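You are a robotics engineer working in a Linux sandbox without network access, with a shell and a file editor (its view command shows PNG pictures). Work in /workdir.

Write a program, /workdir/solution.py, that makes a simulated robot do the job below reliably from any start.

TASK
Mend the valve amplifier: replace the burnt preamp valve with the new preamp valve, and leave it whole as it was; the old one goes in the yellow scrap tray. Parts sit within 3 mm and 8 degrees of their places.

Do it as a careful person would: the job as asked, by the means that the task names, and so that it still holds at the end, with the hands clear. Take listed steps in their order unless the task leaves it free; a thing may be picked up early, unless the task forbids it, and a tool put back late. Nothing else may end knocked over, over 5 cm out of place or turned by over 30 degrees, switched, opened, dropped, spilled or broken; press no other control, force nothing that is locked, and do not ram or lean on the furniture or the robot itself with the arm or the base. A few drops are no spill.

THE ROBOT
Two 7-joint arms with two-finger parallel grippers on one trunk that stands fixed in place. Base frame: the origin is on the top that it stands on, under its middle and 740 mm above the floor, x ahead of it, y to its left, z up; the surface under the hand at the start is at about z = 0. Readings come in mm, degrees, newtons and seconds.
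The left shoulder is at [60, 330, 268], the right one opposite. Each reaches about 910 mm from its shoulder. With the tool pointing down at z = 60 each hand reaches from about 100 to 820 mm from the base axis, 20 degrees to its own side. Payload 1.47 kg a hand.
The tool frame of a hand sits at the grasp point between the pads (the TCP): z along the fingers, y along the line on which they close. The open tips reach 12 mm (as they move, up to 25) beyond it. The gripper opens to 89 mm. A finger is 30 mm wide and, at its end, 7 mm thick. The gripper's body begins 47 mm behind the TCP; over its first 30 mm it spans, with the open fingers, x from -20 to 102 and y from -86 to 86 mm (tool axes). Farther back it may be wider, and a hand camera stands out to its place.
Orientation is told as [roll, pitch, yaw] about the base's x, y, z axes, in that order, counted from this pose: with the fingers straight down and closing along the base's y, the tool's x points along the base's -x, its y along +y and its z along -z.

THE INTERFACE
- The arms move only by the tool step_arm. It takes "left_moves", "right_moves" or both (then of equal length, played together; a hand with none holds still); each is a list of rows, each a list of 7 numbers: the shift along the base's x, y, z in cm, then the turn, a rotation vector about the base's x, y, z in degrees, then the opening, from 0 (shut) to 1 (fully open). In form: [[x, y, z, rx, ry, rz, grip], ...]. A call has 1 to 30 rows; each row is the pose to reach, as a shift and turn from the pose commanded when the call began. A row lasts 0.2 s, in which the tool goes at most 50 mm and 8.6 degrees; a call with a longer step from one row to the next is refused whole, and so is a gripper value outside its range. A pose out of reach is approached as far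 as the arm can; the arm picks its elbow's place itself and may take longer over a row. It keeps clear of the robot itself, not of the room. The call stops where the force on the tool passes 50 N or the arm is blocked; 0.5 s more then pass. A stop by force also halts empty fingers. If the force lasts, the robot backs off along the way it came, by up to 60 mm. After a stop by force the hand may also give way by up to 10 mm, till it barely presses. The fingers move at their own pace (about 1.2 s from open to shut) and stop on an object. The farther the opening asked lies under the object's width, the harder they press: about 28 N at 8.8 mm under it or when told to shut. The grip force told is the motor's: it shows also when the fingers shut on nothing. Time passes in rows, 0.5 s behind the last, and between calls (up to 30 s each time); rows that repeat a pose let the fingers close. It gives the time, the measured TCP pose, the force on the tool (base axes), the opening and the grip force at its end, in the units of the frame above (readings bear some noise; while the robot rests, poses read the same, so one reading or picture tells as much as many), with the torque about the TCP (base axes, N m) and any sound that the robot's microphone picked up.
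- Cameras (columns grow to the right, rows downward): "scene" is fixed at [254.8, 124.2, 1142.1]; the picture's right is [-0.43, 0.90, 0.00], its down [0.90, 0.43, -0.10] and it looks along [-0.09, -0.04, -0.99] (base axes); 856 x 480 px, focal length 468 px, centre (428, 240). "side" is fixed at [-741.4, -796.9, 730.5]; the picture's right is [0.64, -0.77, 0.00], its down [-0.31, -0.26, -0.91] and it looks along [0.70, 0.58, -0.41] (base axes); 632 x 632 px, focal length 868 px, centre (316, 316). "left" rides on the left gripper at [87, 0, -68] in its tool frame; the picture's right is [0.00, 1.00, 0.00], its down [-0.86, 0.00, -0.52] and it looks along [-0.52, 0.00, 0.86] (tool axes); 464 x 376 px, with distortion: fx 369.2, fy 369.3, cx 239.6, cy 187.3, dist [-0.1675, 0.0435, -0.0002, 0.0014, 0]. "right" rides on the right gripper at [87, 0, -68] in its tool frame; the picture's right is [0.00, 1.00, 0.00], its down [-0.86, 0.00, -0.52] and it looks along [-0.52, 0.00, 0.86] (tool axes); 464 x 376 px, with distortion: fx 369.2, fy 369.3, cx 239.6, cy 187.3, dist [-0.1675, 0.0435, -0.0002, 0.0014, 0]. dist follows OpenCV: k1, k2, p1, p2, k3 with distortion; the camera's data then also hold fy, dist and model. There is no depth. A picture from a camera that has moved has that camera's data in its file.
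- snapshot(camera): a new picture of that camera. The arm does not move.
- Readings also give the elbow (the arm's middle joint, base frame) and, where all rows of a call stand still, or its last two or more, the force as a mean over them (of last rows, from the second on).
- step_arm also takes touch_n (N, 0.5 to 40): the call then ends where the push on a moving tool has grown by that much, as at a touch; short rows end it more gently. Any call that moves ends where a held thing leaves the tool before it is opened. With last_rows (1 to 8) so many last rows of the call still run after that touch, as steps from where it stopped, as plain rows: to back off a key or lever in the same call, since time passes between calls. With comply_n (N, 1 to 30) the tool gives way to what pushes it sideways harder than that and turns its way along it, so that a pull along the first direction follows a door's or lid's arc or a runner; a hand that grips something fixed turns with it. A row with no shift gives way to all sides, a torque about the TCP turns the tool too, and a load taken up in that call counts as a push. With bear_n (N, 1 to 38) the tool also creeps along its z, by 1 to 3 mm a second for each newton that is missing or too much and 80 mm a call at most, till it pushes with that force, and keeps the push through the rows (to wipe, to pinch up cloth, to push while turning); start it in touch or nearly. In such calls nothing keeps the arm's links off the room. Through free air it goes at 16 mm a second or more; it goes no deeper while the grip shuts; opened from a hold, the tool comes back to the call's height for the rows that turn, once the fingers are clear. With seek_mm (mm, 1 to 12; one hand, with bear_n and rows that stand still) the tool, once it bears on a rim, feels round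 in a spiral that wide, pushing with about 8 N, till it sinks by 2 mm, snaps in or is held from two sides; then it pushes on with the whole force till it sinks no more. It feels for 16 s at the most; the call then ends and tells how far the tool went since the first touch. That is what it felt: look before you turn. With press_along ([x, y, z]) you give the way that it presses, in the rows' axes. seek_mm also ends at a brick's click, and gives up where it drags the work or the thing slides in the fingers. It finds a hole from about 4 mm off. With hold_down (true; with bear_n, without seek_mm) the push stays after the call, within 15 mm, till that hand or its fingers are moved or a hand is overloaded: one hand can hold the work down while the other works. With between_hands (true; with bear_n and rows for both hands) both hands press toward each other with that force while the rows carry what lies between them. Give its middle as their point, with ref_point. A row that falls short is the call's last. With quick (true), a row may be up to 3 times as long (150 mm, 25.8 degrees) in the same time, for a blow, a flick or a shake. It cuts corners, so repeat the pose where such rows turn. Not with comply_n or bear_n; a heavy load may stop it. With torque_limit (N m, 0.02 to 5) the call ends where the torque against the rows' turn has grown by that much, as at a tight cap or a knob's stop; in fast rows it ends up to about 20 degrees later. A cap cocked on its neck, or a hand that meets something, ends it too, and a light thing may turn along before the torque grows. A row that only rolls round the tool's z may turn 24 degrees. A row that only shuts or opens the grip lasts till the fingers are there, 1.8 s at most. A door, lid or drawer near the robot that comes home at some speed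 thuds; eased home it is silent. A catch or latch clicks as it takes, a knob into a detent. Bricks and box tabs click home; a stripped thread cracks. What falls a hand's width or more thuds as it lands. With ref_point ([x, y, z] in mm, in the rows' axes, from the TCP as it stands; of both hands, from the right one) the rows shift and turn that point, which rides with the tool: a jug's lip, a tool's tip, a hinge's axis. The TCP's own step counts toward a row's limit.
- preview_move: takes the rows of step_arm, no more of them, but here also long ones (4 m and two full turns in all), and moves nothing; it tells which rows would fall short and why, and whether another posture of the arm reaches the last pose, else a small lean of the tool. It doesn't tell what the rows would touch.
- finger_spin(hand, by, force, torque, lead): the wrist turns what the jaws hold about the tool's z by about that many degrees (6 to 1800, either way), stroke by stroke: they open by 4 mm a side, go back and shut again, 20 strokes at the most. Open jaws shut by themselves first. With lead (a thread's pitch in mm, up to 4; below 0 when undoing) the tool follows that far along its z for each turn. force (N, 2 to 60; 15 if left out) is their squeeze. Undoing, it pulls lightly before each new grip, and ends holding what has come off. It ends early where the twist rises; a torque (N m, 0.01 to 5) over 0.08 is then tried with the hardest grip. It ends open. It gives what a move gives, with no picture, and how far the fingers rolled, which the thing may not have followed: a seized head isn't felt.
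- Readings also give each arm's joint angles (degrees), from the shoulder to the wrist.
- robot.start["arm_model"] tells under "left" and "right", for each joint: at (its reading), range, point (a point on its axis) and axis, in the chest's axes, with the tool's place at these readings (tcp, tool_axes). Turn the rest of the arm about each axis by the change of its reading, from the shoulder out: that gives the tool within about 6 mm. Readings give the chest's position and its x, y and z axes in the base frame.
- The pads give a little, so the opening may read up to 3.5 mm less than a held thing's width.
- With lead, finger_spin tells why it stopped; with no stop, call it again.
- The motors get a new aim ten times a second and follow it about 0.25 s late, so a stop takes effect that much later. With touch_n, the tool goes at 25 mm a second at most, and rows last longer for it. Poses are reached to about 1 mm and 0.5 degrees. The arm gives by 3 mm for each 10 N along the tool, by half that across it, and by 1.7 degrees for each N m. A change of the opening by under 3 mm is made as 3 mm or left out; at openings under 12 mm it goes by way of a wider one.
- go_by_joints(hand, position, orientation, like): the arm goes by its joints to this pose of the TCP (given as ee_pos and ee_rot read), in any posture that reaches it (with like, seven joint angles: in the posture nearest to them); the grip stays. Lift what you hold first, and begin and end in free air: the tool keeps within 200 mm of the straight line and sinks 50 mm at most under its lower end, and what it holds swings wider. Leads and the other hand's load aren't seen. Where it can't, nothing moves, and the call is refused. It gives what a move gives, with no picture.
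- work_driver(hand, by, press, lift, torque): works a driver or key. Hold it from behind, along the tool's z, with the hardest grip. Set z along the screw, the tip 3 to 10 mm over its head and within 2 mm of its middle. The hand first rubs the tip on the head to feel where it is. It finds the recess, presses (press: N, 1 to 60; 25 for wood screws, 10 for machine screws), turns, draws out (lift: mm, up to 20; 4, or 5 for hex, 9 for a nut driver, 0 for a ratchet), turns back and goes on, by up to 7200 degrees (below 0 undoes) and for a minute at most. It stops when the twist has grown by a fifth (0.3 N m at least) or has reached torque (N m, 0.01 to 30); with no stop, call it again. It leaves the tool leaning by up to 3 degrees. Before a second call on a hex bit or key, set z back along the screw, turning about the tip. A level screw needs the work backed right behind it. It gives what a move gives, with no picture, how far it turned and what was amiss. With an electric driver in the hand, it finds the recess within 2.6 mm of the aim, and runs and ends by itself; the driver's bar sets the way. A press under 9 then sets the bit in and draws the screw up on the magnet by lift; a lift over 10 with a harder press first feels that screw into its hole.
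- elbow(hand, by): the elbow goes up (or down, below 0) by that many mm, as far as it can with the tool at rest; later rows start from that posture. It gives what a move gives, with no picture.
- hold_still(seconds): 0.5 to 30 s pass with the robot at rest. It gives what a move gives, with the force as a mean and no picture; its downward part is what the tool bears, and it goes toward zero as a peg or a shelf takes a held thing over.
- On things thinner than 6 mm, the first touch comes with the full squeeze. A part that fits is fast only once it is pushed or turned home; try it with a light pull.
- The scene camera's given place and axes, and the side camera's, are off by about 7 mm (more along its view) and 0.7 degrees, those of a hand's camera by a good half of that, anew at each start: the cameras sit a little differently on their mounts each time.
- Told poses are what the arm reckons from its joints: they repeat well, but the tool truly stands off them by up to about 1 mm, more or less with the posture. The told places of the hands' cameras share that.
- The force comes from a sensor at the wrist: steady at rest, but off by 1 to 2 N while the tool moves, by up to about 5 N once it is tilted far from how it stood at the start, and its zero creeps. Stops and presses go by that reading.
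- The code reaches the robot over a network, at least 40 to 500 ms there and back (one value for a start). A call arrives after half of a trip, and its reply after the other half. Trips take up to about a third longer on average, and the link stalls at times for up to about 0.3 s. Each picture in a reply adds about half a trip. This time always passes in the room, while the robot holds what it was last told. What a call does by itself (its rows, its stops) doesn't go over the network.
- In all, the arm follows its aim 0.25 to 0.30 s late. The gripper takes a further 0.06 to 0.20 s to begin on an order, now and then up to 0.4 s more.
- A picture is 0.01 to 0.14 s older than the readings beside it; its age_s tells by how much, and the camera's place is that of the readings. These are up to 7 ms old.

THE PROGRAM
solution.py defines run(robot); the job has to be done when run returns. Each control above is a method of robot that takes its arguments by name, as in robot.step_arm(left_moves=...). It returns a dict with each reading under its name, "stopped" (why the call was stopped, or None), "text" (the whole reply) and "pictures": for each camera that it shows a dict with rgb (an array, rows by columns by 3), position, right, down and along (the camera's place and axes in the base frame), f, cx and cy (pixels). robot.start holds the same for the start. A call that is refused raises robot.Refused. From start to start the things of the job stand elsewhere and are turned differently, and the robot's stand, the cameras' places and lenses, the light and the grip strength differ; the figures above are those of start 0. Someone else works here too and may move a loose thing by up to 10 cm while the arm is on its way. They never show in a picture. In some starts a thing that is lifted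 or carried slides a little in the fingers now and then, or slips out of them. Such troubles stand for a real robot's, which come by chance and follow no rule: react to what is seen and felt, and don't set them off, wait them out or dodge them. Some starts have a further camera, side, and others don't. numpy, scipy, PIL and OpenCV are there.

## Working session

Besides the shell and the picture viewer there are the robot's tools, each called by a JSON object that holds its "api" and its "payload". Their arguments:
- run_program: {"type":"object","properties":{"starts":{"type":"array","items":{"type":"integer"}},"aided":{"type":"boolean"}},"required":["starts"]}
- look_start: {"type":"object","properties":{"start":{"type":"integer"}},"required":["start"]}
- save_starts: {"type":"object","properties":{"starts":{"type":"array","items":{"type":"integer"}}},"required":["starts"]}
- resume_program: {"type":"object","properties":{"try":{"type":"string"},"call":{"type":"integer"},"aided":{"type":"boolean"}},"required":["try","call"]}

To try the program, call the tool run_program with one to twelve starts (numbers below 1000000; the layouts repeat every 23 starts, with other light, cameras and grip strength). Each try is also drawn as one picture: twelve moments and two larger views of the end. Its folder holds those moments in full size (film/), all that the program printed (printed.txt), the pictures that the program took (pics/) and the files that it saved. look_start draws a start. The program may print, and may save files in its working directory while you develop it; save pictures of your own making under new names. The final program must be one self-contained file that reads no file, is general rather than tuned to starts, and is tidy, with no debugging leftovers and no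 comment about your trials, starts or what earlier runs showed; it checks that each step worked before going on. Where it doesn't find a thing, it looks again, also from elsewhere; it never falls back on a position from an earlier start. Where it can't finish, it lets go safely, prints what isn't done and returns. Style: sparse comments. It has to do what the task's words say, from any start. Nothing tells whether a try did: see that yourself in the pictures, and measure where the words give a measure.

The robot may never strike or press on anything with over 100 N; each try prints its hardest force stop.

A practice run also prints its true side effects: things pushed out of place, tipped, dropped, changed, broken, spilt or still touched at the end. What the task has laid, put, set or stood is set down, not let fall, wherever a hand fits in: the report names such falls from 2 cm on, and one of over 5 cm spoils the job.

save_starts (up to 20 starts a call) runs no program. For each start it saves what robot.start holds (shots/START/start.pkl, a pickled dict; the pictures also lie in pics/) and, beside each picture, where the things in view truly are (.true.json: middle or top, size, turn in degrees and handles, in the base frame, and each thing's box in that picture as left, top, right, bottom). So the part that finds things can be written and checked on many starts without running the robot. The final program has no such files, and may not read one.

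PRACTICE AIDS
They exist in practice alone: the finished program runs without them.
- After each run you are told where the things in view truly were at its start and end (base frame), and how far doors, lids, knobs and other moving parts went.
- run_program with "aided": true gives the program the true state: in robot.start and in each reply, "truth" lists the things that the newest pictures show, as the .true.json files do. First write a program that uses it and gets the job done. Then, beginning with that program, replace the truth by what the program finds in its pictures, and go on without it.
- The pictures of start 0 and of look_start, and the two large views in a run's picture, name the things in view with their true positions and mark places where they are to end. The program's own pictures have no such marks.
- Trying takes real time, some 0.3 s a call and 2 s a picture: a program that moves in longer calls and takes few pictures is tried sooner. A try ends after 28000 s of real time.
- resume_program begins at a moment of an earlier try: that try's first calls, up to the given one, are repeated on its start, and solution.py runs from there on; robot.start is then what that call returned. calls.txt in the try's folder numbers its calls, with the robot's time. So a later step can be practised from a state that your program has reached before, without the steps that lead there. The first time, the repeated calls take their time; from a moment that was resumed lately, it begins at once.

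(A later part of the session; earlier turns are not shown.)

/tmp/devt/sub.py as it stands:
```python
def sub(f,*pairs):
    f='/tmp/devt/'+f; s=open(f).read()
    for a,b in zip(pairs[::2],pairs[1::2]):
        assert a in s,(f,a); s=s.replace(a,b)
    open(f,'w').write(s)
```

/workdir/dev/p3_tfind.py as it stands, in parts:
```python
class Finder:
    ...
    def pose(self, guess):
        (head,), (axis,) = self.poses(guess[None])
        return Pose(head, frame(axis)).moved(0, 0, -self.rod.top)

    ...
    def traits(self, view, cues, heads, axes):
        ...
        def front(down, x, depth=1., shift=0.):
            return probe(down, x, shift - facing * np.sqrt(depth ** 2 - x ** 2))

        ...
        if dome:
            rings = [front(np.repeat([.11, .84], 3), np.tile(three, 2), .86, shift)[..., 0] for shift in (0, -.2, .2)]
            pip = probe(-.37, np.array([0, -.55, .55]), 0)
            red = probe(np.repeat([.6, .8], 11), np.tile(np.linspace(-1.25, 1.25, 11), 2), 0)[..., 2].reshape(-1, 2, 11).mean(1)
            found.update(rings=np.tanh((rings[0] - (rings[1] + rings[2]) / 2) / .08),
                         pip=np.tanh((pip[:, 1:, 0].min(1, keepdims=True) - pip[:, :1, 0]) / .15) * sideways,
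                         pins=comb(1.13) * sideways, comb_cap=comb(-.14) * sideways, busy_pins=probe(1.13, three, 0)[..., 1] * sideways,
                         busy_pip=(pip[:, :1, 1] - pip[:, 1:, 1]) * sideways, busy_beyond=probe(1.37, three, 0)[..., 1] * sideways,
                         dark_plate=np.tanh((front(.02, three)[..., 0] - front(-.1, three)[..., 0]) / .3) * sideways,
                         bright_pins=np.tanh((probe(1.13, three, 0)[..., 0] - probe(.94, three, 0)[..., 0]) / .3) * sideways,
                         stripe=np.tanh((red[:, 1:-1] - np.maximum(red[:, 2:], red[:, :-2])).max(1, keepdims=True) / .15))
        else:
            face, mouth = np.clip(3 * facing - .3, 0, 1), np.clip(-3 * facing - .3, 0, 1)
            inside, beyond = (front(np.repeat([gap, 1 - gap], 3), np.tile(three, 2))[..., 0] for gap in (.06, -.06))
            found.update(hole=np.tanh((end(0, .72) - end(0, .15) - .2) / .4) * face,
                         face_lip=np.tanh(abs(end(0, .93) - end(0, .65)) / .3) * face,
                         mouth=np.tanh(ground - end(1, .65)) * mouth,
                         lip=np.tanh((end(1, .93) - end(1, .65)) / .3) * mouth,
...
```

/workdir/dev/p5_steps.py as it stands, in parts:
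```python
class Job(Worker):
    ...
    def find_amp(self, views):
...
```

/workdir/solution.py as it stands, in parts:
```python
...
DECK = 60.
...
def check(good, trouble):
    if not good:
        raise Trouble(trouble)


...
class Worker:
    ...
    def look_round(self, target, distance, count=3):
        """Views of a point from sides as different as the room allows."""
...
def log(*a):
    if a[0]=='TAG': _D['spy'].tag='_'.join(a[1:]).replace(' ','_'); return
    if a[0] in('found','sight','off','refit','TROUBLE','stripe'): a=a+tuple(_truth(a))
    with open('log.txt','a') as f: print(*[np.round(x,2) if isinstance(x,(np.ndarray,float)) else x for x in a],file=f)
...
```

```bash
cd /workdir/dev; cat p5_steps.py; cat dbg.py; cat p1_looks.py | cut -c1-400
```

```text
class Job(Worker):
    def __init__(self, robot):
        super().__init__(robot)
        self.amp, self.socket, self.cage, self.shield = Amplifier(), Socket(), Cage(), Shield()
        self.old, self.new = Valve('burnt valve'), Valve('new valve')
        self.tray, self.shots, self.troubled = None, [], False

    def survey(self):
        arm, shift = self.arm, 15 * len(self.shots)
        if not self.shots:
            for q in np.array([[100., -30, -100, 95, 0, 70, -90], [150, -10, -168, 80, 0, 75, -90]]):
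                self.other.by_joints(*self.other.forward(q)[:2], q)
        arm.move(arm.p + UP * max(400 - arm.p[2], 0), grip=OPEN)
        log('TAG', 'survey')
        for x, y in ((230, 470), (230, 100), (210, -200)):
            p, T = self.aim(np.array([x + shift, y, 0.]), 180 - shift / 2, 560, 20)
            q = arm.posture(p, T)
            if (q is not None and arm.by_joints(p, T, q)) or self.travel(p, T):
                self.shots.append(self.take())
        check(self.shots, 'the table is out of view')
        pictures = [shot[0] for shot in self.shots]
        self.mount = measure_mount(pictures, self.told)
        self.grey = np.median([light_and_hue(picture['rgb'])[1] for picture in pictures], (0, 1, 2))
        far = self.map_table()
        log('TAG', 'cage round')
        self.align(far, self.look_round(self.cage.pose([0, 0, self.cage.ROOF]), 220))
        self.map_table()

    def align(self, far, near):
        """Fits the amplifier's place and the camera's tilt, which the fingers show only roughly, to all views at once."""
        place = lambda x: self.amp.pose.moved(x[0], x[1], 0, x[2])

        def outline(x, view):
            hand = Pose(view.p, view.T)
            curves = self.cage.outline(place(x).moved(0, 0, DECK), view) + self.amp.outline(place(x), view) * (view in far)
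            return [((hand @ Pose(R=spin(-x[3:])) @ hand.inverse())(points), colour) for points, colour in curves]

        x, share = fit(far + near, outline, np.zeros(6), [5, 5, 2, .5, .5, .5], WIDE)
        log('align', x, place(x).p, share)
        check(near and share > .45, 'the cage is not to be seen on the amplifier')
        self.mount = [spin(x[3:]) @ told for told in self.mount]
        self.place_amp(place(x))

    def map_table(self):
        room, views = self.room, [View(*shot, self.mount, OPEN, self.grey) for shot in self.shots]
        check(self.find_amp(views), 'the amplifier is not to be seen')
        check(self.find_tray(views), 'the scrap tray is not to be seen')
        score, board = room.match(views, 'green', 12, (44, 39))
        log('board', score, board.p)
        if score > .3:
            room.put('board', room.block(board, (50, 45), 12), room.disc(board.p, 20, 21))
        self.new.pose, self.new.lost = board if score > .3 else self.amp.pose.moved(0, -220), True
        self.cage.pose = self.amp.pose.moved(0, 0, DECK)
        room.stamp(self.cage)
        room.scan(views)
        self.floor = Part.FLOOR
        return views

    def find_amp(self, views):
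        amp, fits = Amplifier(), []
        score, chassis = self.room.match(views, 'red', 50, (72, 142))
        for turn in (0, 180):
            amp.pose = chassis.moved(0, 0, 0, turn).moved(-amp.BACK, 0)
            fits.append(amp.refit(views, [10, 10, .01, .01, .01, 4], reaches=(12, 8, 5, 3, 2)))
        pose, share = max(fits, key=itemgetter(1))
        log('amp', score, pose.p, share)
        if score > .3 and share > .3 and pose.gap(self.amp.pose) > 8:
            self.place_amp(pose)
        return score > .3 and share > .3

    def place_amp(self, pose):
        self.amp.pose, self.socket.pose = pose, pose.moved(0, self.amp.SOCKET, DECK)
        self.room.put('amplifier', *self.amp.heights(self.room))

    def find_tray(self, views):
        room = self.room
        score, tray = room.match(views, 'yellow', 18, (65, 50))
        log('tray', score, tray.p, bearing(tray.R[:, 0]))
        if score > .6:
            self.tray = tray
            room.put('tray', room.block(tray, (66, 51), 26) - room.block(tray, (55, 40), 22))
        return score > .6

    def locate_tray(self):
        for i, place in enumerate([self.tray.p] + self.places_round(self.tray.p)):
            log('TAG', 'tray')
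            views = self.look_round(place, 360 if i else 270, 1 if self.held else 2)
            if views and self.find_tray(views):
                return views
        raise Trouble('the scrap tray is nowhere to be seen')

    def locate_cage(self):
        cage, room = Cage(), self.room
        # The height and half size of the handle, and the cage's pose under it: standing, or lying on either side.
        rests = [(level + 104, (8, 26), Pose(UP * level)) for level in (0, DECK)]
        rests += [(37, (12, 26), Pose().moved(0, 0, 0, turn).moved(-43.5, 0) @ cage.LYING) for turn in (0, 180)]
        for place in self.places_round(self.cage.middle())[:4]:
            log('TAG', 'cage far')
            views, fits = self.look_round(place * [1, 1, 0] + UP * 110, 380), [(None, 0)]
            for height, half, rest in rests * bool(views):
                score, handle = room.match(views, 'wood', height, half, np.linalg.norm(room.xy - place[:2], axis=-1) < 200)
                cage.pose = handle.moved(0, 0, 0, 180 * (handle.R[:, 0] @ self.amp.pose.R[:, 0] < 0)) @ rest
                log('handle', height, score, handle.p)
                if score > .2:
                    fits.append(cage.refit(views, [6, 6, 0, 0, 0, 8], reaches=(14, 10, 7, 4, 2, 2)))
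            pose, share = max(fits, key=itemgetter(1))
            if share > .4:
                self.cage.pose, self.cage.lost = pose, False
                return room.stamp(self.cage)
        raise Trouble('the cage is nowhere to be seen standing or lying flat')

    def locate(self, part):
        if part is self.cage:
            return self.locate_cage()
        views = self.locate_rod(part, 4 if part is self.new else 3)
        if part is self.new and part.upright():
            part.find_stripe(views, self.room.without(part))

    def in_socket(self, part):
        return isinstance(part, Rod) and part.upright() and part.pose.gap(self.socket.pose.moved(0, 0, 4)) < 9

    def approach(self, part):
        """Brings the open hand over a part, and returns the place where it is to grip."""
        if not self.in_socket(part):
            return self.reach_for(part)
        p, part.span = self.socket.pose([0, 0, part.GRIP + 2]), part.width
        self.arm.move(grip=part.width + 14)
        check(self.travel(p + HOVER * UP, self.socket.pose.R @ tool(0)), 'the socket is out of reach')
        return p

    def sight(self, part, view):
        """How a part has shifted from where it was thought to be, or None if it isn't there."""
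        if isinstance(part, Valve) and self.in_socket(part):
            return Pose() if self.sight_socket(view) else None
        if isinstance(part, Valve) or (part is self.shield and abs(part.pose.R[2, 2]) < .985):
            finder = Finder(part, [view], self.room, part.middle())
            guesses, scores = finder.refine(finder.guess(part.pose).repeat(6, 0), 4, 1.2)
            log('sight', finder.pose(guesses[0]).p - part.pose.p, scores[0])
            return Pose() if scores[0] > -6 else None
        pose, share = part.refit([view], part.RESTING, reaches=FAR)
        return pose @ part.pose.inverse() if share > .6 else None

    def sight_socket(self, view):
        pose, share = self.socket.refit([view], self.socket.RESTING, reaches=WIDE)
        if share > .5 and self.socket.empty:
            self.socket.pose = pose
        return share > .5 and pose.gap(self.socket.pose) < 3

    def pick(self, part):
        arm = self.arm
        for doubts in range(3):
            before = part.middle()
            if part.lost or (part is self.new and not self.in_socket(part)):
                self.locate(part)
            found_again = doubts and np.linalg.norm(part.middle() - before) < 6
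            p = self.approach(part)
            log('TAG', part.name, 'over')
            view = self.view()
            shift = self.sight(part, view)
            if not shift and part is self.shield and part.upright() and part.find_mouth(view):
                continue
            shift = shift or (found_again and Pose())
            if shift:
                part.pose = shift @ part.pose
                break
            self.lose(part)
        check(shift, f'the {part.name} is not where it was seen')
        part.lost, seated = True, self.in_socket(part)
        if seated and part is self.shield:
            self.socket.pose = Pose(part.pose.p, self.socket.pose.R)
        self.take_hold(part, shift(p), shift.R @ arm.T)
        self.settle(part)
        self.carry(part, 66 if seated else 100 if part is self.cage and part.pose.p[2] > 50 else 26)

    def lose(self, part):
        part.lost = True
        self.arm.move(self.arm.p + UP * 60)
        if part.pose.p[2] > DECK - 5:
            self.recheck_amp()

    def recheck_amp(self):
        log('TAG', 'amp')
        views = self.look_round(self.amp.pose([30, 0, DECK]), 450)
        check(views and self.find_amp(views), 'the amplifier is not to be seen')

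    def settle(self, part):
        """Works out where the closed fingers have brought a part that still rests on its place."""
        hand = Pose(self.arm.pos, self.arm.T)
        if isinstance(part, Rod) and part.span == part.width:
            local = hand.inverse() @ part.pose
            axis = unit(local.R[:, 2] * [1, 0, 1])
            part.pose = hand @ Pose(local([0, 0, 30]) * [1, 0, 1], spin(np.degrees(np.cross(local.R[:, 2], axis))) @ local.R)
            part.pose = part.pose.moved(0, 0, -30)
        part.marked = False
        if part is self.old or hand.R[:, 2] @ part.pose.R[:, 2] > -.998:
            return
        log('TAG', part.name, 'grip')
        view = self.view()
        if part is self.new and not part.find_stripe([view], Room()):
            return
        pose, share = part.refit([view], part.GRIPPED, Pose(part.pose([0, 0, part.length]), hand.R), WIDE)
        if share > .3:
            part.pose, part.marked = pose, share > .5

    def park(self):
        places = {self.cage: ((45, 123), (60, 400)), self.shield: ((30, 30), (120, 200))}
        half, near = places.get(self.held, ((40, 40), (150, -190)))
        near = self.amp.pose.moved(*near)
        if self.held is self.cage and self.in_hand.R[2, 2] > -.9:
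            half, near = (65, 123), Pose(self.amp.pose([60, 570, 0]), self.cage.pose.R @ Cage.LYING.R.T).moved(-60, 0)
        elif self.in_hand.R[2, 2] > -.9:
            half, near = (45, 45), self.amp.pose.moved(30, 630)
        self.set_down(self.free_spots(half, near))

    def press_home(self, home, clear):
        """Lowers the held part from the height clear onto its home, pushes it in and lets go."""
        arm, part, snaps = self.arm, self.held, self.arm.snaps
        p, T = self.pose_for(home)
        arm.move(p + UP * clear, T, step=8, rest=2)
        above = self.lower(p, 4)
        if above > 13:
            arm.move(rest=8, bear_n=6, seek_mm=3)
            above = self.lower(np.r_[arm.p[:2], p[2]], 4)
        check(abs(above) < 13, f'the {part.name} does not go onto its place')
        for more, options in ((0, {}), (3, {}), (6, {}), (6, {'seek_mm': 3})):
            arm.move(rest=9, bear_n=part.PUSH + more, **options)
            if arm.snaps > snaps or arm.stopped:
                break
        if not arm.stopped:
            arm.move(arm.p + UP * (part.PUSH + more) / 4, rest=1)
        check(arm.snaps > snaps, f'the {part.name} did not snap home')
        self.in_hand = Pose(arm.pos, arm.T).inverse() @ home
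        self.let_go()
        log('TAG', part.name, 'home')
        view = self.view()
        if part is self.new:
            arm.move(T=self.socket.pose.R @ tool(0), rest=1)
            view = self.view()
            part.find_stripe([view], Room())
        pose, share = part.refit([view], part.SEATED)
        off = home.inverse() @ pose
        log('off', off.p, bearing(off.R[:, 0]), share)
        close = abs(np.r_[off.p, bearing(off.R[:, 0])]) < [2, 2, 5 if part is self.new else 3, 5]
        check(share > .5 and close.all(), f'the {part.name} does not sit right')

    def take_cage_off(self):
        self.pick(self.cage)
        self.shield.pose = self.socket.pose.moved(0, 0, 0, 180)
        self.room.stamp(self.shield)
        self.park()

    def take_shield_off(self):
        self.old.pose = self.socket.pose.moved(0, 0, 2)
        self.room.stamp(self.old)
        self.pick(self.shield)
        self.park()

    def scrapped(self):
        finder = Finder(self.old, self.locate_tray(), self.room, self.tray.p)
        guesses, scores = finder.search(85)
        log('found', guesses[0], scores[0])
        return scores[0] > -2 and (abs(self.tray.inverse()(finder.pose(guesses[0])([0, 0, 27]))) < [60, 45, 40]).all()

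    def scrap_old_valve(self):
        if not (self.socket.empty and self.scrapped()):
            self.pick(self.old)
            self.socket.empty = True
            self.locate_tray()
            self.set_down([self.tray.moved(x, 0, 4) for x in (0, 25, -25)], stand=False)
            self.old.lost = True
            check(self.scrapped(), 'the burnt valve is not in the tray')

    def held_straight(self):
        x, _, z = self.in_hand([0, 0, self.held.GRIP])
        return self.in_hand.R[2, 2] < -.995 and abs(x) < 6 and z > -6

    def keyed(self):
        """Whether the new valve is held straight, with its stripe toward the camera."""
        return self.held_straight() and self.new.marked and abs(bearing(self.in_hand.R[:, 0])) < 30

    def pick_until(self, part, ready):
        """Picks a part up, and parks it and grips it anew until it is held the right way."""
        for _ in range(4):
            self.pick(part)
            if ready():
                return
            self.park()
        raise Trouble(f'the {part.name} could not be gripped the right way')

    def fit_new_valve(self):
        valve = self.new
        self.pick_until(valve, self.keyed)
        home = lambda: self.socket.pose.moved(0, 0, 2, 180)
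        check(self.travel(*self.pose_for(home().moved(0, 0, 42))), 'the socket is out of reach')
        log('TAG', 'socket')
        view = self.view()
        check(self.sight_socket(view), 'the socket is not where it was')
        self.follow_held()
        check(valve.find_stripe([view], Room()), 'the stripe has turned out of view')
        self.in_hand = Pose(self.arm.pos, self.arm.T).inverse() @ valve.pose
        self.gauge(view)
        check(self.keyed(), 'the new valve has turned in the fingers')
        self.press_home(home(), 16)
        self.socket.empty = False

    def put_shield_on(self):
        self.pick_until(self.shield, self.held_straight)
        turn = bearing(DOWN @ self.in_hand.R[:, 0])
        home = self.socket.pose.moved(0, 0, 0, 180 if abs(turn) > 155 else turn)
        check(self.travel(*self.pose_for(home.moved(0, 0, 72))), 'the socket is out of reach')
        log('TAG', 'shield up')
        view = self.view()
        check(self.sight_socket(view), 'the socket is not where it was')
        self.gauge(view)
        self.press_home(home, 66)

    def put_cage_on(self):
        self.pick_until(self.cage, self.held_straight)
        home = self.amp.pose.moved(0, 0, DECK)
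        check(self.travel(*self.pose_for(home.moved(0, 0, 100))), 'the amplifier is out of reach')
        log('TAG', 'cage up')
        self.gauge(self.view())
        self.press_home(home, 90)

    def recover(self):
        """After trouble: notes where a dropped part should lie, sets a held one down, and frees the hand."""
        arm, part = self.arm, self.held
        if part and arm.width < part.span - 3:
            self.held, part.lost = None, True
            part.pose = Pose(arm.pos * [1, 1, 0], self.amp.pose.R)
        elif not part and arm.grip == 0:
            arm.move(grip=arm.width + 14)
        if self.shield.lost and np.linalg.norm((self.shield.pose.p - self.socket.pose.p)[:2]) < 20:
            self.shield.pose, self.shield.lost = self.socket.pose.moved(0, 0, 0, 180), False
        arm.move(arm.p + UP * np.clip(260 - arm.p[2], 0, 100), step=10)
        if self.held:
            self.park()

    def attempt(self, step, tries=6):
        for _ in range(tries):
            try:
                if self.troubled:
                    self.recover()
                self.troubled = False
                step()
                return True
            except (Trouble, self.robot.Refused) as trouble:
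                print(f'Trouble: {trouble}.')
                log('TROUBLE', trouble)
                self.troubled = True
        return False

    def withdraw(self):
        arm = self.arm
        if self.troubled:
            self.attempt(lambda: None, 2)
        if self.held:
            self.lower(arm.p * [1, 1, 0], 3)
            self.let_go()
        arm.move(arm.p + UP * max(320 - arm.p[2], 0))


def run(robot):
    robot = Spy(robot)
    job = Job(robot)
    log_job(job)
    steps = [(job.survey, 'find the amplifier'), (job.take_cage_off, 'take the cage off'),
             (job.take_shield_off, 'take the shield off'), (job.scrap_old_valve, 'put the burnt valve in the scrap tray'),
             (job.fit_new_valve, 'fit the new valve'), (job.put_shield_on, 'put the shield back'),
             (job.put_cage_on, 'put the cage back')]
    while steps and job.attempt(steps[0][0]):
        steps.pop(0)
    job.withdraw()
    print('Not done: ' + ', '.join(words for _, words in steps) + '.' if steps else 'The amplifier is mended.')

import pickle as _pk
_D={}
def log(*a):
    if a[0]=='TAG': _D['spy'].tag='_'.join(a[1:]).replace(' ','_'); return
    if a[0] in('found','sight','off','refit','TROUBLE','stripe'): a=a+tuple(_truth(a))
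    with open('log.txt','a') as f: print(*[np.round(x,2) if isinstance(x,(np.ndarray,float)) else x for x in a],file=f)
class Spy:
    def __init__(s,r): s.r=r; s.start=r.start; s.Refused=r.Refused; s.n=0; s.truth={}; s.tag=''; s.note(r.start); s.pics=[]; s.last=r.start; _D['spy']=s
    def note(s,o):
        for t in o.get('truth',[]): s.truth[t['name']+('_top' if 'top' in t else '')]=t
    def __getattr__(s,name):
        def call(**kw):
            s.n+=1
            try: o=getattr(s.r,name)(**kw)
            except s.Refused as e:
                log(s.n,name,'REFUSED',str(e)[:200]); raise
            s.note(o)
            opt={k:v for k,v in kw.items() if not k.endswith('_moves') and k not in('position','orientation','like','hand')}
            h='right' if 'right_moves' in kw or kw.get('hand')=='right' else 'left'
            if name=='snapshot':
                p=dict(o['pictures'][kw['camera']]); p.pop('rgb')
                s.pics.append(dict(n=s.n,tag=s.tag,cam=kw['camera'],pic=p,truth=o.get('truth'),pos=s.last['left_ee_pos'],rot=s.last['left_ee_rot'],w=s.last['left_grip_width']))
                cv2.imwrite(f"v{s.n:03d}_{s.tag}.png",o['pictures'][kw['camera']]['rgb'][...,::-1])
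                _pk.dump(s.pics,open('pics.pkl','wb'))
                log(s.n,'snap',s.tag)
            elif name=='preview_move':
                if 'every row is in reach' not in o['text']: log(s.n,'preview',o['text'][:120])
            else:
                s.last=o
                extra=[l[:150] for l in o['text'].split('\n') if not l.startswith(('left_','right_','time','chest','left joints allow','right joints allow'))]
                log(s.n,name[:4],h[0],'t',o['time'],o[h+'_ee_pos'],o[h+'_ee_rot'],'F',o[h+'_contact_force'],'M',o[h+'_moment'],'w',o[h+'_grip_width'],'J',[int(j) for j in o[h+'_joint angles']],opt or '',extra or '')
            return o
        return call

NAMES={'cage':'valve cage','shield':'valve shield','burnt':'burnt preamp valve','new':'new preamp valve','socket':'new preamp valve'}
def _truth(a):
    s=_D['spy']; t=s.truth.get(NAMES.get(s.tag.split('_')[0]))
    return ['| T',t['centre'],t['yaw'],t['tilt']] if t else []
def log_job(job):
    _D['job']=job
    if 'hook' in globals(): hook(job)


LOOKS = {
    'new valve': (dict(busy_cap=4.8, busy_body=1.3, busy_ground=-4, tint=-6.9, band=-1.5, core=0.5, sharp_side=3.5, dark_head=4.6, sharp_head=5.3, dark_foot=-3.2, sharp_foot=5.7, dark_neck=2.5, sharp_neck=3.7, rings=1, busy_pins=-0.3, bias=-21.3),
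                  dict(busy_cap=5.6, busy_body=-0.4, busy_ground=-1.3, tint=-4.7, cap=1.3, core=1.2, sharp_side=0.6, dark_head=4, sharp_head=3.5, dark_foot=0.7, sharp_foot=3.8, dark_neck=-0.3, sharp_neck=0.9, rings=6.2, pins=1.9, busy_pins=1.1, busy_pip=3.7, busy_beyond=-1.3, bright_pins=1.8, stripe=4.1, bias=-19.2)),
    'burnt valve': (dict(tint=1.4, cap=2.2, band=-1.9, core=-0.9, sharp_side=1.2, dark_head=-2.7, sharp_head=0.9, sharp_foot=1.3, dark_neck=-1.5, rings=3, bias=-12.2),
                    dict(cap=1.4, band=-3.4, dark_side=2.1, sharp_side=2.8, dark_head=-3.8, sharp_head=1.4, sharp_foot=1.7, dark_neck=-3, rings=-1.4, pip=-0.6, comb_cap=-1.8, busy_pins=0.9, busy_pip=1.9, bright_pins=0.5, stripe=1.9, bias=-18.2)),
    'shield': (dict(dark_side=-0.4, sharp_side=1.5, dark_head=-3.6, sharp_head=0.5, dark_neck=-3.8, sharp_neck=1.2, hole=5.2, streak=-0.5, bias=-11.1),
               dict(tint=-2.2, cap=-1.3, band=0.7, core=2, dark_side=-3.6, dark_head=0.6, sharp_head=-1.8, sharp_foot=2.2, sharp_neck=8.3, hole=7.4, face_lip=-6, mouth=7.9, lip=7.9, mouth_spot=-3.9, face_seen=-1.5, mouth_seen=-3, ends=5.9, comb=9.6, streak=2.6, bias=-19.1))}
```

```bash
cd /workdir/dev; python3 - <<'E'
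from sub import sub
sub('p5_steps.py', '''        if part.pose.p[2] > DECK - 5:
            self.recheck_amp()

    def recheck_amp(self):
        log('TAG', 'amp')
        views = self.look_round(self.amp.pose([30, 0, DECK]), 450)
        check(views and self.find_amp(views), 'the amplifier is not to be seen')
''','''        log('TAG', 'amp')
        views = part.pose.p[2] > DECK - 5 and self.look_round(self.amp.pose([30, 0, 150]), 370)
        if views:
            self.find_amp(views)
''')
sub('p3_tfind.py','''                         dark_plate=np.tanh((front(.02, three)[..., 0] - front(-.1, three)[..., 0]) / .3) * sideways,
''','')
E
./mk.sh ""; grep -c hook ../solution.py; cat res.sh
```

```text
1
#!/bin/sh
cd /workdir/runs
for d in $1_*; do echo "$d $(tail -1 $d/printed.txt) | slips $(grep -c 'left the tool' $d/log.txt) | leant $(grep -c leant $d/log.txt) | $(grep TROUBLE $d/log.txt | cut -d'|' -f1 | cut -c9- | tr '\n' ';')"; done
```

{"api": "run_program", "payload": {"starts": [294,295,296,297,298,299,300,301,302,303,304,305], "aided": true}}

```text
start 294: the program ran to its end; ended at 376 s after 219 calls; force stops 0; side effects: none; picture: runs/046_start294/film.png
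truly, at the start (base frame, mm): new preamp valve middle [35.0, -217.0, 10.0], turned 95.0 degrees; valve cage middle [135.0, 20.0, 115.0], turned -90.0 degrees; yellow scrap tray top [265.0, -332.0, 4.0], turned 90.0 degrees; amplifier leaflet middle [447.0, 123.0, 133.0], turned -94.0 degrees; valve amplifier middle [158.0, 20.0, 59.0], turned -90.0 degrees; blue mini plug middle [374.0, -222.0, 5.0], turned 90.0 degrees; blue mini plug middle [374.0, -258.0, 5.0], turned 90.0 degrees; blue mini plug middle [374.0, -188.0, 5.0], turned 90.0 degrees; blue mini plug middle [374.0, -292.0, 5.0], turned 90.0 degrees; blue mini plug middle [374.0, -152.0, 5.0], turned 90.0 degrees; yellow scrap tray middle [265.0, -332.0, 13.0], turned -90.0 degrees; blue mini plug middle [374.0, -328.0, 5.0], turned 90.0 degrees; blue harness lead middle [449.0, -239.0, 2.0]; blue harness lead middle [449.0, -169.0, 2.0]; blue harness lead middle [449.0, -309.0, 2.0]; spare valve board middle [126.0, -211.0, 11.0], turned -80.0 degrees
truly, at the end (base frame, mm): new preamp valve middle [135.0, 76.0, 89.0], turned -89.0 degrees; valve cage middle [135.0, 20.0, 115.0], turned -90.0 degrees; burnt preamp valve middle [268.0, -330.0, 31.0], turned -91.0 degrees; yellow scrap tray top [265.0, -332.0, 4.0], turned 90.0 degrees; valve amplifier middle [158.0, 20.0, 59.0], turned -90.0 degrees; spare valve board middle [126.0, -211.0, 11.0], turned -80.0 degrees; amplifier leaflet middle [447.0, 123.0, 133.0], turned -94.0 degrees
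The amplifier is mended.

start 295: the program ran to its end; ended at 404 s after 230 calls; force stops 0; side effects: none; picture: runs/046_start295/film.png
truly, at the start (base frame, mm): new preamp valve middle [195.0, -240.0, 10.0], turned 97.0 degrees; power valve middle [135.0, 20.0, 100.0], turned -90.0 degrees; rectifier valve middle [135.0, -36.0, 96.0], turned -90.0 degrees; valve shield middle [135.0, 76.0, 89.0], turned -90.0 degrees; valve cage middle [135.0, 20.0, 115.0], turned -90.0 degrees; yellow scrap tray top [265.0, -332.0, 4.0], turned 90.0 degrees; amplifier leaflet middle [443.0, 84.0, 133.0], turned -87.0 degrees; blue mini plug middle [374.0, -328.0, 5.0], turned 90.0 degrees; blue mini plug middle [374.0, -292.0, 5.0], turned 90.0 degrees; yellow scrap tray middle [265.0, -332.0, 13.0], turned -90.0 degrees; blue mini plug middle [374.0, -258.0, 5.0], turned 90.0 degrees; blue mini plug middle [374.0, -222.0, 5.0], turned 90.0 degrees; blue harness lead middle [449.0, -309.0, 2.0]; blue mini plug middle [374.0, -188.0, 5.0], turned 90.0 degrees; blue harness lead middle [449.0, -239.0, 2.0]; blue mini plug middle [374.0, -152.0, 5.0], turned 90.0 degrees
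truly, at the end (base frame, mm): new preamp valve middle [135.0, 76.0, 89.0], turned -89.0 degrees; power valve middle [135.0, 20.0, 100.0], turned -90.0 degrees; rectifier valve middle [135.0, -36.0, 96.0], turned -90.0 degrees; valve shield middle [135.0, 76.0, 89.0], turned -94.0 degrees; valve cage middle [135.0, 20.0, 115.0], turned -90.0 degrees; burnt preamp valve middle [268.0, -333.0, 31.0], turned -73.0 degrees; yellow scrap tray top [265.0, -332.0, 4.0], turned 90.0 degrees; valve amplifier middle [158.0, 20.0, 59.0], turned -90.0 degrees; amplifier leaflet middle [443.0, 84.0, 133.0], turned -87.0 degrees; spare valve board middle [102.0, -213.0, 11.0], turned -91.0 degrees; blue mini plug middle [374.0, -152.0, 5.0], turned 90.0 degrees; blue mini plug middle [374.0, -188.0, 5.0], turned 90.0 degrees
Trouble: the cage did not come up.
Trouble: the cage did not come up.
The amplifier is mended.

start 296: the program ran to its end; ended at 299 s after 182 calls; force stops 0; side effects: none; picture: runs/046_start296/film.png
truly, at the start (base frame, mm): new preamp valve middle [108.0, -210.0, 27.0], turned 6.0 degrees; power valve middle [135.0, 70.0, 100.0], turned -90.0 degrees; rectifier valve middle [135.0, 14.0, 96.0], turned -90.0 degrees; valve shield middle [135.0, 126.0, 89.0], turned -90.0 degrees; valve cage middle [135.0, 70.0, 115.0], turned -90.0 degrees; yellow scrap tray top [265.0, -282.0, 4.0], turned 90.0 degrees; amplifier leaflet middle [444.0, 186.0, 133.0], turned -93.0 degrees; blue mini plug middle [374.0, -208.0, 5.0], turned 90.0 degrees; blue mini plug middle [374.0, -172.0, 5.0], turned 90.0 degrees; blue mini plug middle [374.0, -242.0, 5.0], turned 90.0 degrees; blue mini plug middle [374.0, -138.0, 5.0], turned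 90.0 degrees; blue mini plug middle [374.0, -278.0, 5.0], turned 90.0 degrees; blue mini plug middle [374.0, -102.0, 5.0], turned 90.0 degrees; yellow scrap tray middle [265.0, -282.0, 13.0], turned -90.0 degrees; blue harness lead middle [449.0, -189.0, 2.0]; blue harness lead middle [449.0, -259.0, 2.0]
truly, at the end (base frame, mm): new preamp valve middle [135.0, 126.0, 89.0], turned -90.0 degrees; power valve middle [135.0, 70.0, 100.0], turned -90.0 degrees; rectifier valve middle [135.0, 14.0, 96.0], turned -90.0 degrees; valve shield middle [135.0, 126.0, 89.0], turned -90.0 degrees; valve cage middle [135.0, 70.0, 115.0], turned -90.0 degrees; burnt preamp valve middle [267.0, -282.0, 31.0], turned -88.0 degrees; yellow scrap tray top [265.0, -282.0, 4.0], turned 90.0 degrees; valve amplifier middle [158.0, 70.0, 59.0], turned -90.0 degrees; spare valve board middle [116.0, -149.0, 11.0], turned -98.0 degrees; amplifier leaflet middle [444.0, 186.0, 133.0], turned -93.0 degrees; blue mini plug middle [374.0, -102.0, 5.0], turned 90.0 degrees; blue mini plug middle [374.0, -138.0, 5.0], turned 90.0 degrees
The amplifier is mended.

start 297: the program ran to its end; ended at 264 s after 157 calls; force stops 0; side effects: none; picture: runs/046_start297/film.png
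truly, at the start (base frame, mm): new preamp valve middle [146.0, -201.0, 39.0], turned 45.0 degrees; power valve middle [135.0, 20.0, 100.0], turned -90.0 degrees; rectifier valve middle [135.0, -36.0, 96.0], turned -90.0 degrees; valve cage middle [135.0, 20.0, 115.0], turned -90.0 degrees; yellow scrap tray top [265.0, -332.0, 4.0], turned 90.0 degrees; amplifier leaflet middle [464.0, 131.0, 133.0], turned -85.0 degrees; blue mini plug middle [374.0, -222.0, 5.0], turned 90.0 degrees; blue mini plug middle [374.0, -258.0, 5.0], turned 90.0 degrees; blue mini plug middle [374.0, -188.0, 5.0], turned 90.0 degrees
truly, at the end (base frame, mm): new preamp valve middle [135.0, 76.0, 89.0], turned -89.0 degrees; power valve middle [135.0, 20.0, 100.0], turned -90.0 degrees; rectifier valve middle [135.0, -36.0, 96.0], turned -90.0 degrees; valve cage middle [135.0, 20.0, 115.0], turned -90.0 degrees; burnt preamp valve middle [267.0, -331.0, 31.0], turned -92.0 degrees; yellow scrap tray top [265.0, -332.0, 4.0], turned 90.0 degrees; valve amplifier middle [158.0, 20.0, 59.0], turned -90.0 degrees; spare valve board middle [110.0, -197.0, 11.0], turned -89.0 degrees; amplifier leaflet middle [464.0, 131.0, 133.0], turned -85.0 degrees; blue mini plug middle [374.0, -152.0, 5.0], turned 90.0 degrees; blue mini plug middle [374.0, -188.0, 5.0], turned 90.0 degrees
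The amplifier is mended.

start 298: the program ran to its end; ended at 349 s after 184 calls; force stops 0; side effects: none; picture: runs/046_start298/film.png
truly, at the start (base frame, mm): new preamp valve middle [156.0, -260.0, 39.0], turned 83.0 degrees; valve cage middle [135.0, 20.0, 115.0], turned -90.0 degrees; yellow scrap tray top [265.0, -332.0, 4.0], turned 90.0 degrees; blue mini plug middle [374.0, -328.0, 5.0], turned 90.0 degrees; blue mini plug middle [374.0, -292.0, 5.0], turned 90.0 degrees; yellow scrap tray middle [265.0, -332.0, 13.0], turned -90.0 degrees; amplifier leaflet middle [459.0, 124.0, 133.0], turned -87.0 degrees; blue mini plug middle [374.0, -258.0, 5.0], turned 90.0 degrees; blue mini plug middle [374.0, -222.0, 5.0], turned 90.0 degrees; blue harness lead middle [449.0, -309.0, 2.0]; blue mini plug middle [374.0, -188.0, 5.0], turned 90.0 degrees; blue harness lead middle [449.0, -239.0, 2.0]; blue mini plug middle [374.0, -152.0, 5.0], turned 90.0 degrees; blue harness lead middle [449.0, -169.0, 2.0]; spare valve board middle [130.0, -218.0, 11.0], turned -85.0 degrees; valve amplifier middle [158.0, 20.0, 59.0], turned -90.0 degrees
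truly, at the end (base frame, mm): new preamp valve middle [135.0, 76.0, 89.0], turned -90.0 degrees; valve cage middle [135.0, 20.0, 115.0], turned -90.0 degrees; burnt preamp valve middle [263.0, -333.0, 31.0], turned -73.0 degrees; yellow scrap tray top [265.0, -332.0, 4.0], turned 90.0 degrees; valve amplifier middle [158.0, 20.0, 59.0], turned -90.0 degrees; spare valve board middle [130.0, -218.0, 11.0], turned -85.0 degrees; amplifier leaflet middle [459.0, 124.0, 133.0], turned -87.0 degrees; blue mini plug middle [374.0, -152.0, 5.0], turned 90.0 degrees; blue mini plug middle [374.0, -188.0, 5.0], turned 90.0 degrees
The amplifier is mended.

start 299: the program ran to its end; ended at 310 s after 183 calls; force stops 0; side effects: none; picture: runs/046_start299/film.png
truly, at the start (base frame, mm): new preamp valve middle [107.0, -235.0, 39.0], turned -140.0 degrees; power valve middle [135.0, 20.0, 100.0], turned -90.0 degrees; rectifier valve middle [135.0, -36.0, 96.0], turned -90.0 degrees; valve shield middle [135.0, 76.0, 89.0], turned -90.0 degrees; valve cage middle [135.0, 20.0, 115.0], turned -90.0 degrees; yellow scrap tray top [265.0, -332.0, 4.0], turned 90.0 degrees; amplifier leaflet middle [458.0, 176.0, 133.0], turned -109.0 degrees; valve amplifier middle [158.0, 20.0, 59.0], turned -90.0 degrees; blue mini plug middle [374.0, -152.0, 5.0], turned 90.0 degrees; blue harness lead middle [449.0, -170.0, 2.0]; blue mini plug middle [374.0, -188.0, 5.0], turned 90.0 degrees; blue mini plug middle [374.0, -222.0, 5.0], turned 90.0 degrees; blue harness lead middle [449.0, -240.0, 2.0]; blue mini plug middle [374.0, -258.0, 5.0], turned 90.0 degrees; yellow scrap tray middle [265.0, -332.0, 13.0], turned -90.0 degrees; blue mini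 plug middle [374.0, -292.0, 5.0], turned 90.0 degrees
truly, at the end (base frame, mm): new preamp valve middle [135.0, 76.0, 89.0], turned -90.0 degrees; power valve middle [135.0, 20.0, 100.0], turned -90.0 degrees; rectifier valve middle [135.0, -36.0, 96.0], turned -90.0 degrees; valve shield middle [135.0, 76.0, 89.0], turned -92.0 degrees; valve cage middle [135.0, 20.0, 115.0], turned -90.0 degrees; burnt preamp valve middle [268.0, -333.0, 31.0], turned -92.0 degrees; yellow scrap tray top [265.0, -332.0, 4.0], turned 90.0 degrees; valve amplifier middle [158.0, 20.0, 59.0], turned -90.0 degrees; spare valve board middle [111.0, -202.0, 11.0], turned -77.0 degrees; amplifier leaflet middle [458.0, 176.0, 133.0], turned -109.0 degrees; blue mini plug middle [374.0, -152.0, 5.0], turned 90.0 degrees; blue mini plug middle [374.0, -188.0, 5.0], turned 90.0 degrees
The amplifier is mended.

start 300: the program ran to its end; ended at 241 s after 156 calls; force stops 0; side effects: none; picture: runs/046_start300/film.png
truly, at the start (base frame, mm): new preamp valve middle [131.0, -202.0, 39.0], turned -113.0 degrees; valve cage middle [135.0, 20.0, 115.0], turned -90.0 degrees; yellow scrap tray top [265.0, -332.0, 4.0], turned 90.0 degrees; amplifier leaflet middle [460.0, 141.0, 133.0], turned -88.0 degrees; blue mini plug middle [374.0, -292.0, 5.0], turned 90.0 degrees; blue mini plug middle [374.0, -258.0, 5.0], turned 90.0 degrees; blue mini plug middle [374.0, -328.0, 5.0], turned 90.0 degrees; blue mini plug middle [374.0, -222.0, 5.0], turned 90.0 degrees; blue mini plug middle [374.0, -188.0, 5.0], turned 90.0 degrees; blue harness lead middle [449.0, -309.0, 2.0]; blue harness lead middle [449.0, -239.0, 2.0]; yellow scrap tray middle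 [265.0, -332.0, 13.0], turned -90.0 degrees; blue mini plug middle [374.0, -152.0, 5.0], turned 90.0 degrees; blue harness lead middle [449.0, -169.0, 2.0]; valve amplifier middle [158.0, 20.0, 59.0], turned -90.0 degrees
truly, at the end (base frame, mm): new preamp valve middle [135.0, 76.0, 89.0], turned -91.0 degrees; valve cage middle [135.0, 20.0, 115.0], turned -90.0 degrees; burnt preamp valve middle [268.0, -333.0, 31.0], turned -73.0 degrees; yellow scrap tray top [265.0, -332.0, 4.0], turned 90.0 degrees; valve amplifier middle [158.0, 20.0, 59.0], turned -90.0 degrees; spare valve board middle [88.0, -197.0, 11.0], turned -93.0 degrees; amplifier leaflet middle [460.0, 141.0, 133.0], turned -88.0 degrees; blue mini plug middle [374.0, -152.0, 5.0], turned 90.0 degrees; blue mini plug middle [374.0, -188.0, 5.0], turned 90.0 degrees
The amplifier is mended.

start 301: the program ran to its end; ended at 331 s after 186 calls; force stops 0; side effects: none; picture: runs/046_start301/film.png
truly, at the start (base frame, mm): new preamp valve middle [115.0, -221.0, 39.0], turned 76.0 degrees; power valve middle [135.0, 70.0, 100.0], turned -90.0 degrees; rectifier valve middle [135.0, 14.0, 96.0], turned -90.0 degrees; valve shield middle [135.0, 126.0, 89.0], turned -90.0 degrees; valve cage middle [135.0, 70.0, 115.0], turned -90.0 degrees; yellow scrap tray top [265.0, -282.0, 4.0], turned 90.0 degrees; amplifier leaflet middle [466.0, 230.0, 133.0], turned -84.0 degrees; blue mini plug middle [374.0, -138.0, 5.0], turned 90.0 degrees; blue mini plug middle [374.0, -102.0, 5.0], turned 90.0 degrees; blue mini plug middle [374.0, -172.0, 5.0], turned 90.0 degrees; blue mini plug middle [374.0, -208.0, 5.0], turned 90.0 degrees; blue harness lead middle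 [449.0, -119.0, 2.0]; blue mini plug middle [374.0, -242.0, 5.0], turned 90.0 degrees; blue harness lead middle [449.0, -189.0, 2.0]; blue mini plug middle [374.0, -278.0, 5.0], turned 90.0 degrees; blue harness lead middle [449.0, -259.0, 2.0]
truly, at the end (base frame, mm): new preamp valve middle [135.0, 126.0, 89.0], turned -91.0 degrees; power valve middle [135.0, 70.0, 100.0], turned -90.0 degrees; rectifier valve middle [135.0, 14.0, 96.0], turned -90.0 degrees; valve shield middle [135.0, 126.0, 89.0], turned -90.0 degrees; valve cage middle [135.0, 70.0, 115.0], turned -90.0 degrees; burnt preamp valve middle [268.0, -282.0, 31.0], turned -87.0 degrees; yellow scrap tray top [265.0, -282.0, 4.0], turned 90.0 degrees; valve amplifier middle [158.0, 70.0, 59.0], turned -90.0 degrees; spare valve board middle [127.0, -186.0, 11.0], turned -105.0 degrees; blue mini plug middle [374.0, -102.0, 5.0], turned 90.0 degrees; amplifier leaflet middle [466.0, 230.0, 133.0], turned -84.0 degrees; blue mini plug middle [374.0, -138.0, 5.0], turned 90.0 degrees
The amplifier is mended.

start 302: the program ran to its end; ended at 368 s after 195 calls; force stops 0; side effects: none; picture: runs/046_start302/film.png
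truly, at the start (base frame, mm): new preamp valve middle [148.0, -101.0, 27.0], turned -39.0 degrees; power valve middle [135.0, 70.0, 100.0], turned -90.0 degrees; valve shield middle [135.0, 126.0, 89.0], turned -90.0 degrees; valve cage middle [135.0, 70.0, 115.0], turned -90.0 degrees; yellow scrap tray top [265.0, -282.0, 4.0], turned 90.0 degrees; amplifier leaflet middle [450.0, 165.0, 133.0], turned -97.0 degrees; blue mini plug middle [374.0, -102.0, 5.0], turned 90.0 degrees; blue mini plug middle [374.0, -138.0, 5.0], turned 90.0 degrees; blue mini plug middle [374.0, -172.0, 5.0], turned 90.0 degrees; blue harness lead middle [449.0, -120.0, 2.0]; valve amplifier middle [158.0, 70.0, 59.0], turned -90.0 degrees; blue mini plug middle [374.0, -208.0, 5.0], turned 90.0 degrees; blue harness lead middle [449.0, -190.0, 2.0]; blue mini plug middle [374.0, -242.0, 5.0], turned 90.0 degrees
truly, at the end (base frame, mm): new preamp valve middle [136.0, 127.0, 89.0], turned -90.0 degrees; power valve middle [135.0, 70.0, 100.0], turned -90.0 degrees; valve shield middle [135.0, 126.0, 89.0], turned -85.0 degrees; valve cage middle [135.0, 70.0, 115.0], turned -90.0 degrees; burnt preamp valve middle [264.0, -282.0, 31.0], turned -92.0 degrees; yellow scrap tray top [265.0, -282.0, 4.0], turned 90.0 degrees; valve amplifier middle [158.0, 70.0, 59.0], turned -90.0 degrees; spare valve board middle [92.0, -160.0, 11.0], turned -92.0 degrees; amplifier leaflet middle [450.0, 165.0, 133.0], turned -97.0 degrees; blue mini plug middle [374.0, -102.0, 5.0], turned 90.0 degrees; blue mini plug middle [374.0, -138.0, 5.0], turned 90.0 degrees
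The amplifier is mended.

start 303: the program ran to its end; ended at 466 s after 224 calls; force stops 0; side effects: none; picture: runs/046_start303/film.png
truly, at the start (base frame, mm): new preamp valve middle [142.0, -214.0, 27.0], turned 44.0 degrees; valve cage middle [135.0, 70.0, 115.0], turned -90.0 degrees; yellow scrap tray top [265.0, -282.0, 4.0], turned 90.0 degrees; amplifier leaflet middle [453.0, 154.0, 133.0], turned -87.0 degrees; blue mini plug middle [374.0, -172.0, 5.0], turned 90.0 degrees; blue mini plug middle [374.0, -208.0, 5.0], turned 90.0 degrees; blue mini plug middle [374.0, -138.0, 5.0], turned 90.0 degrees; blue mini plug middle [374.0, -242.0, 5.0], turned 90.0 degrees; blue mini plug middle [374.0, -102.0, 5.0], turned 90.0 degrees; blue mini plug middle [374.0, -278.0, 5.0], turned 90.0 degrees; blue harness lead middle [449.0, -189.0, 2.0]; yellow scrap tray middle [265.0, -282.0, 13.0], turned -90.0 degrees; blue harness lead middle [449.0, -119.0, 2.0]; blue harness lead middle [449.0, -259.0, 2.0]; valve amplifier middle [158.0, 70.0, 59.0], turned -90.0 degrees
truly, at the end (base frame, mm): new preamp valve middle [135.0, 126.0, 89.0], turned -92.0 degrees; valve cage middle [135.0, 70.0, 115.0], turned -90.0 degrees; burnt preamp valve middle [267.0, -283.0, 31.0], turned -88.0 degrees; yellow scrap tray top [265.0, -282.0, 4.0], turned 90.0 degrees; valve amplifier middle [158.0, 70.0, 59.0], turned -90.0 degrees; spare valve board middle [90.0, -156.0, 11.0], turned -84.0 degrees; amplifier leaflet middle [453.0, 154.0, 133.0], turned -87.0 degrees; blue mini plug middle [374.0, -102.0, 5.0], turned 90.0 degrees; blue mini plug middle [374.0, -138.0, 5.0], turned 90.0 degrees
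Trouble: the cage did not come up.
Trouble: the arm was stopped on its way.
Trouble: the cage did not snap home.
The amplifier is mended.

start 304: the program ran to its end; ended at 352 s after 224 calls; force stops 0; side effects: none; picture: runs/046_start304/film.png
truly, at the start (base frame, mm): new preamp valve middle [112.0, -139.0, 24.0], turned 14.0 degrees; valve cage middle [135.0, 20.0, 115.0], turned -90.0 degrees; yellow scrap tray top [265.0, -332.0, 4.0], turned 90.0 degrees; amplifier leaflet middle [443.0, 118.0, 133.0], turned -92.0 degrees; valve amplifier middle [158.0, 20.0, 59.0], turned -90.0 degrees; blue mini plug middle [374.0, -222.0, 5.0], turned 90.0 degrees; blue mini plug middle [374.0, -258.0, 5.0], turned 90.0 degrees; blue mini plug middle [374.0, -188.0, 5.0], turned 90.0 degrees
truly, at the end (base frame, mm): new preamp valve middle [135.0, 76.0, 89.0], turned -89.0 degrees; valve cage middle [135.0, 20.0, 115.0], turned -90.0 degrees; burnt preamp valve middle [268.0, -334.0, 31.0], turned -103.0 degrees; yellow scrap tray top [265.0, -332.0, 4.0], turned 90.0 degrees; valve amplifier middle [158.0, 20.0, 59.0], turned -90.0 degrees; spare valve board middle [88.0, -213.0, 11.0], turned -89.0 degrees; amplifier leaflet middle [443.0, 118.0, 133.0], turned -92.0 degrees; blue mini plug middle [374.0, -152.0, 5.0], turned 90.0 degrees; blue mini plug middle [374.0, -188.0, 5.0], turned 90.0 degrees
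The amplifier is mended.

start 305: the program ran to its end; ended at 374 s after 187 calls; force stops 0; side effects: none; picture: runs/046_start305/film.png
truly, at the start (base frame, mm): new preamp valve middle [83.0, -166.0, 39.0], turned -61.0 degrees; valve cage middle [135.0, 70.0, 115.0], turned -90.0 degrees; yellow scrap tray top [265.0, -282.0, 4.0], turned 90.0 degrees; amplifier leaflet middle [457.0, 176.0, 133.0], turned -93.0 degrees; blue mini plug middle [374.0, -138.0, 5.0], turned 90.0 degrees; blue mini plug middle [374.0, -102.0, 5.0], turned 90.0 degrees; blue mini plug middle [374.0, -172.0, 5.0], turned 90.0 degrees; blue mini plug middle [374.0, -208.0, 5.0], turned 90.0 degrees; blue harness lead middle [449.0, -120.0, 2.0]; blue harness lead middle [449.0, -190.0, 2.0]; blue mini plug middle [374.0, -242.0, 5.0], turned 90.0 degrees; valve amplifier middle [158.0, 70.0, 59.0], turned -90.0 degrees; blue mini plug middle [374.0, -278.0, 5.0], turned 90.0 degrees; blue harness lead middle [449.0, -260.0, 2.0]; yellow scrap tray middle [265.0, -282.0, 13.0], turned -90.0 degrees; spare valve board middle [110.0, -146.0, 11.0], turned -102.0 degrees
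truly, at the end (base frame, mm): new preamp valve middle [135.0, 126.0, 89.0], turned -89.0 degrees; valve cage middle [135.0, 70.0, 115.0], turned -90.0 degrees; burnt preamp valve middle [267.0, -282.0, 31.0], turned -83.0 degrees; yellow scrap tray top [265.0, -282.0, 4.0], turned 90.0 degrees; valve amplifier middle [158.0, 70.0, 59.0], turned -90.0 degrees; spare valve board middle [110.0, -146.0, 11.0], turned -102.0 degrees; amplifier leaflet middle [457.0, 176.0, 133.0], turned -93.0 degrees; blue mini plug middle [374.0, -102.0, 5.0], turned 90.0 degrees; blue mini plug middle [374.0, -138.0, 5.0], turned 90.0 degrees
Trouble: the arm was stopped on its way.
The amplifier is mended.
```

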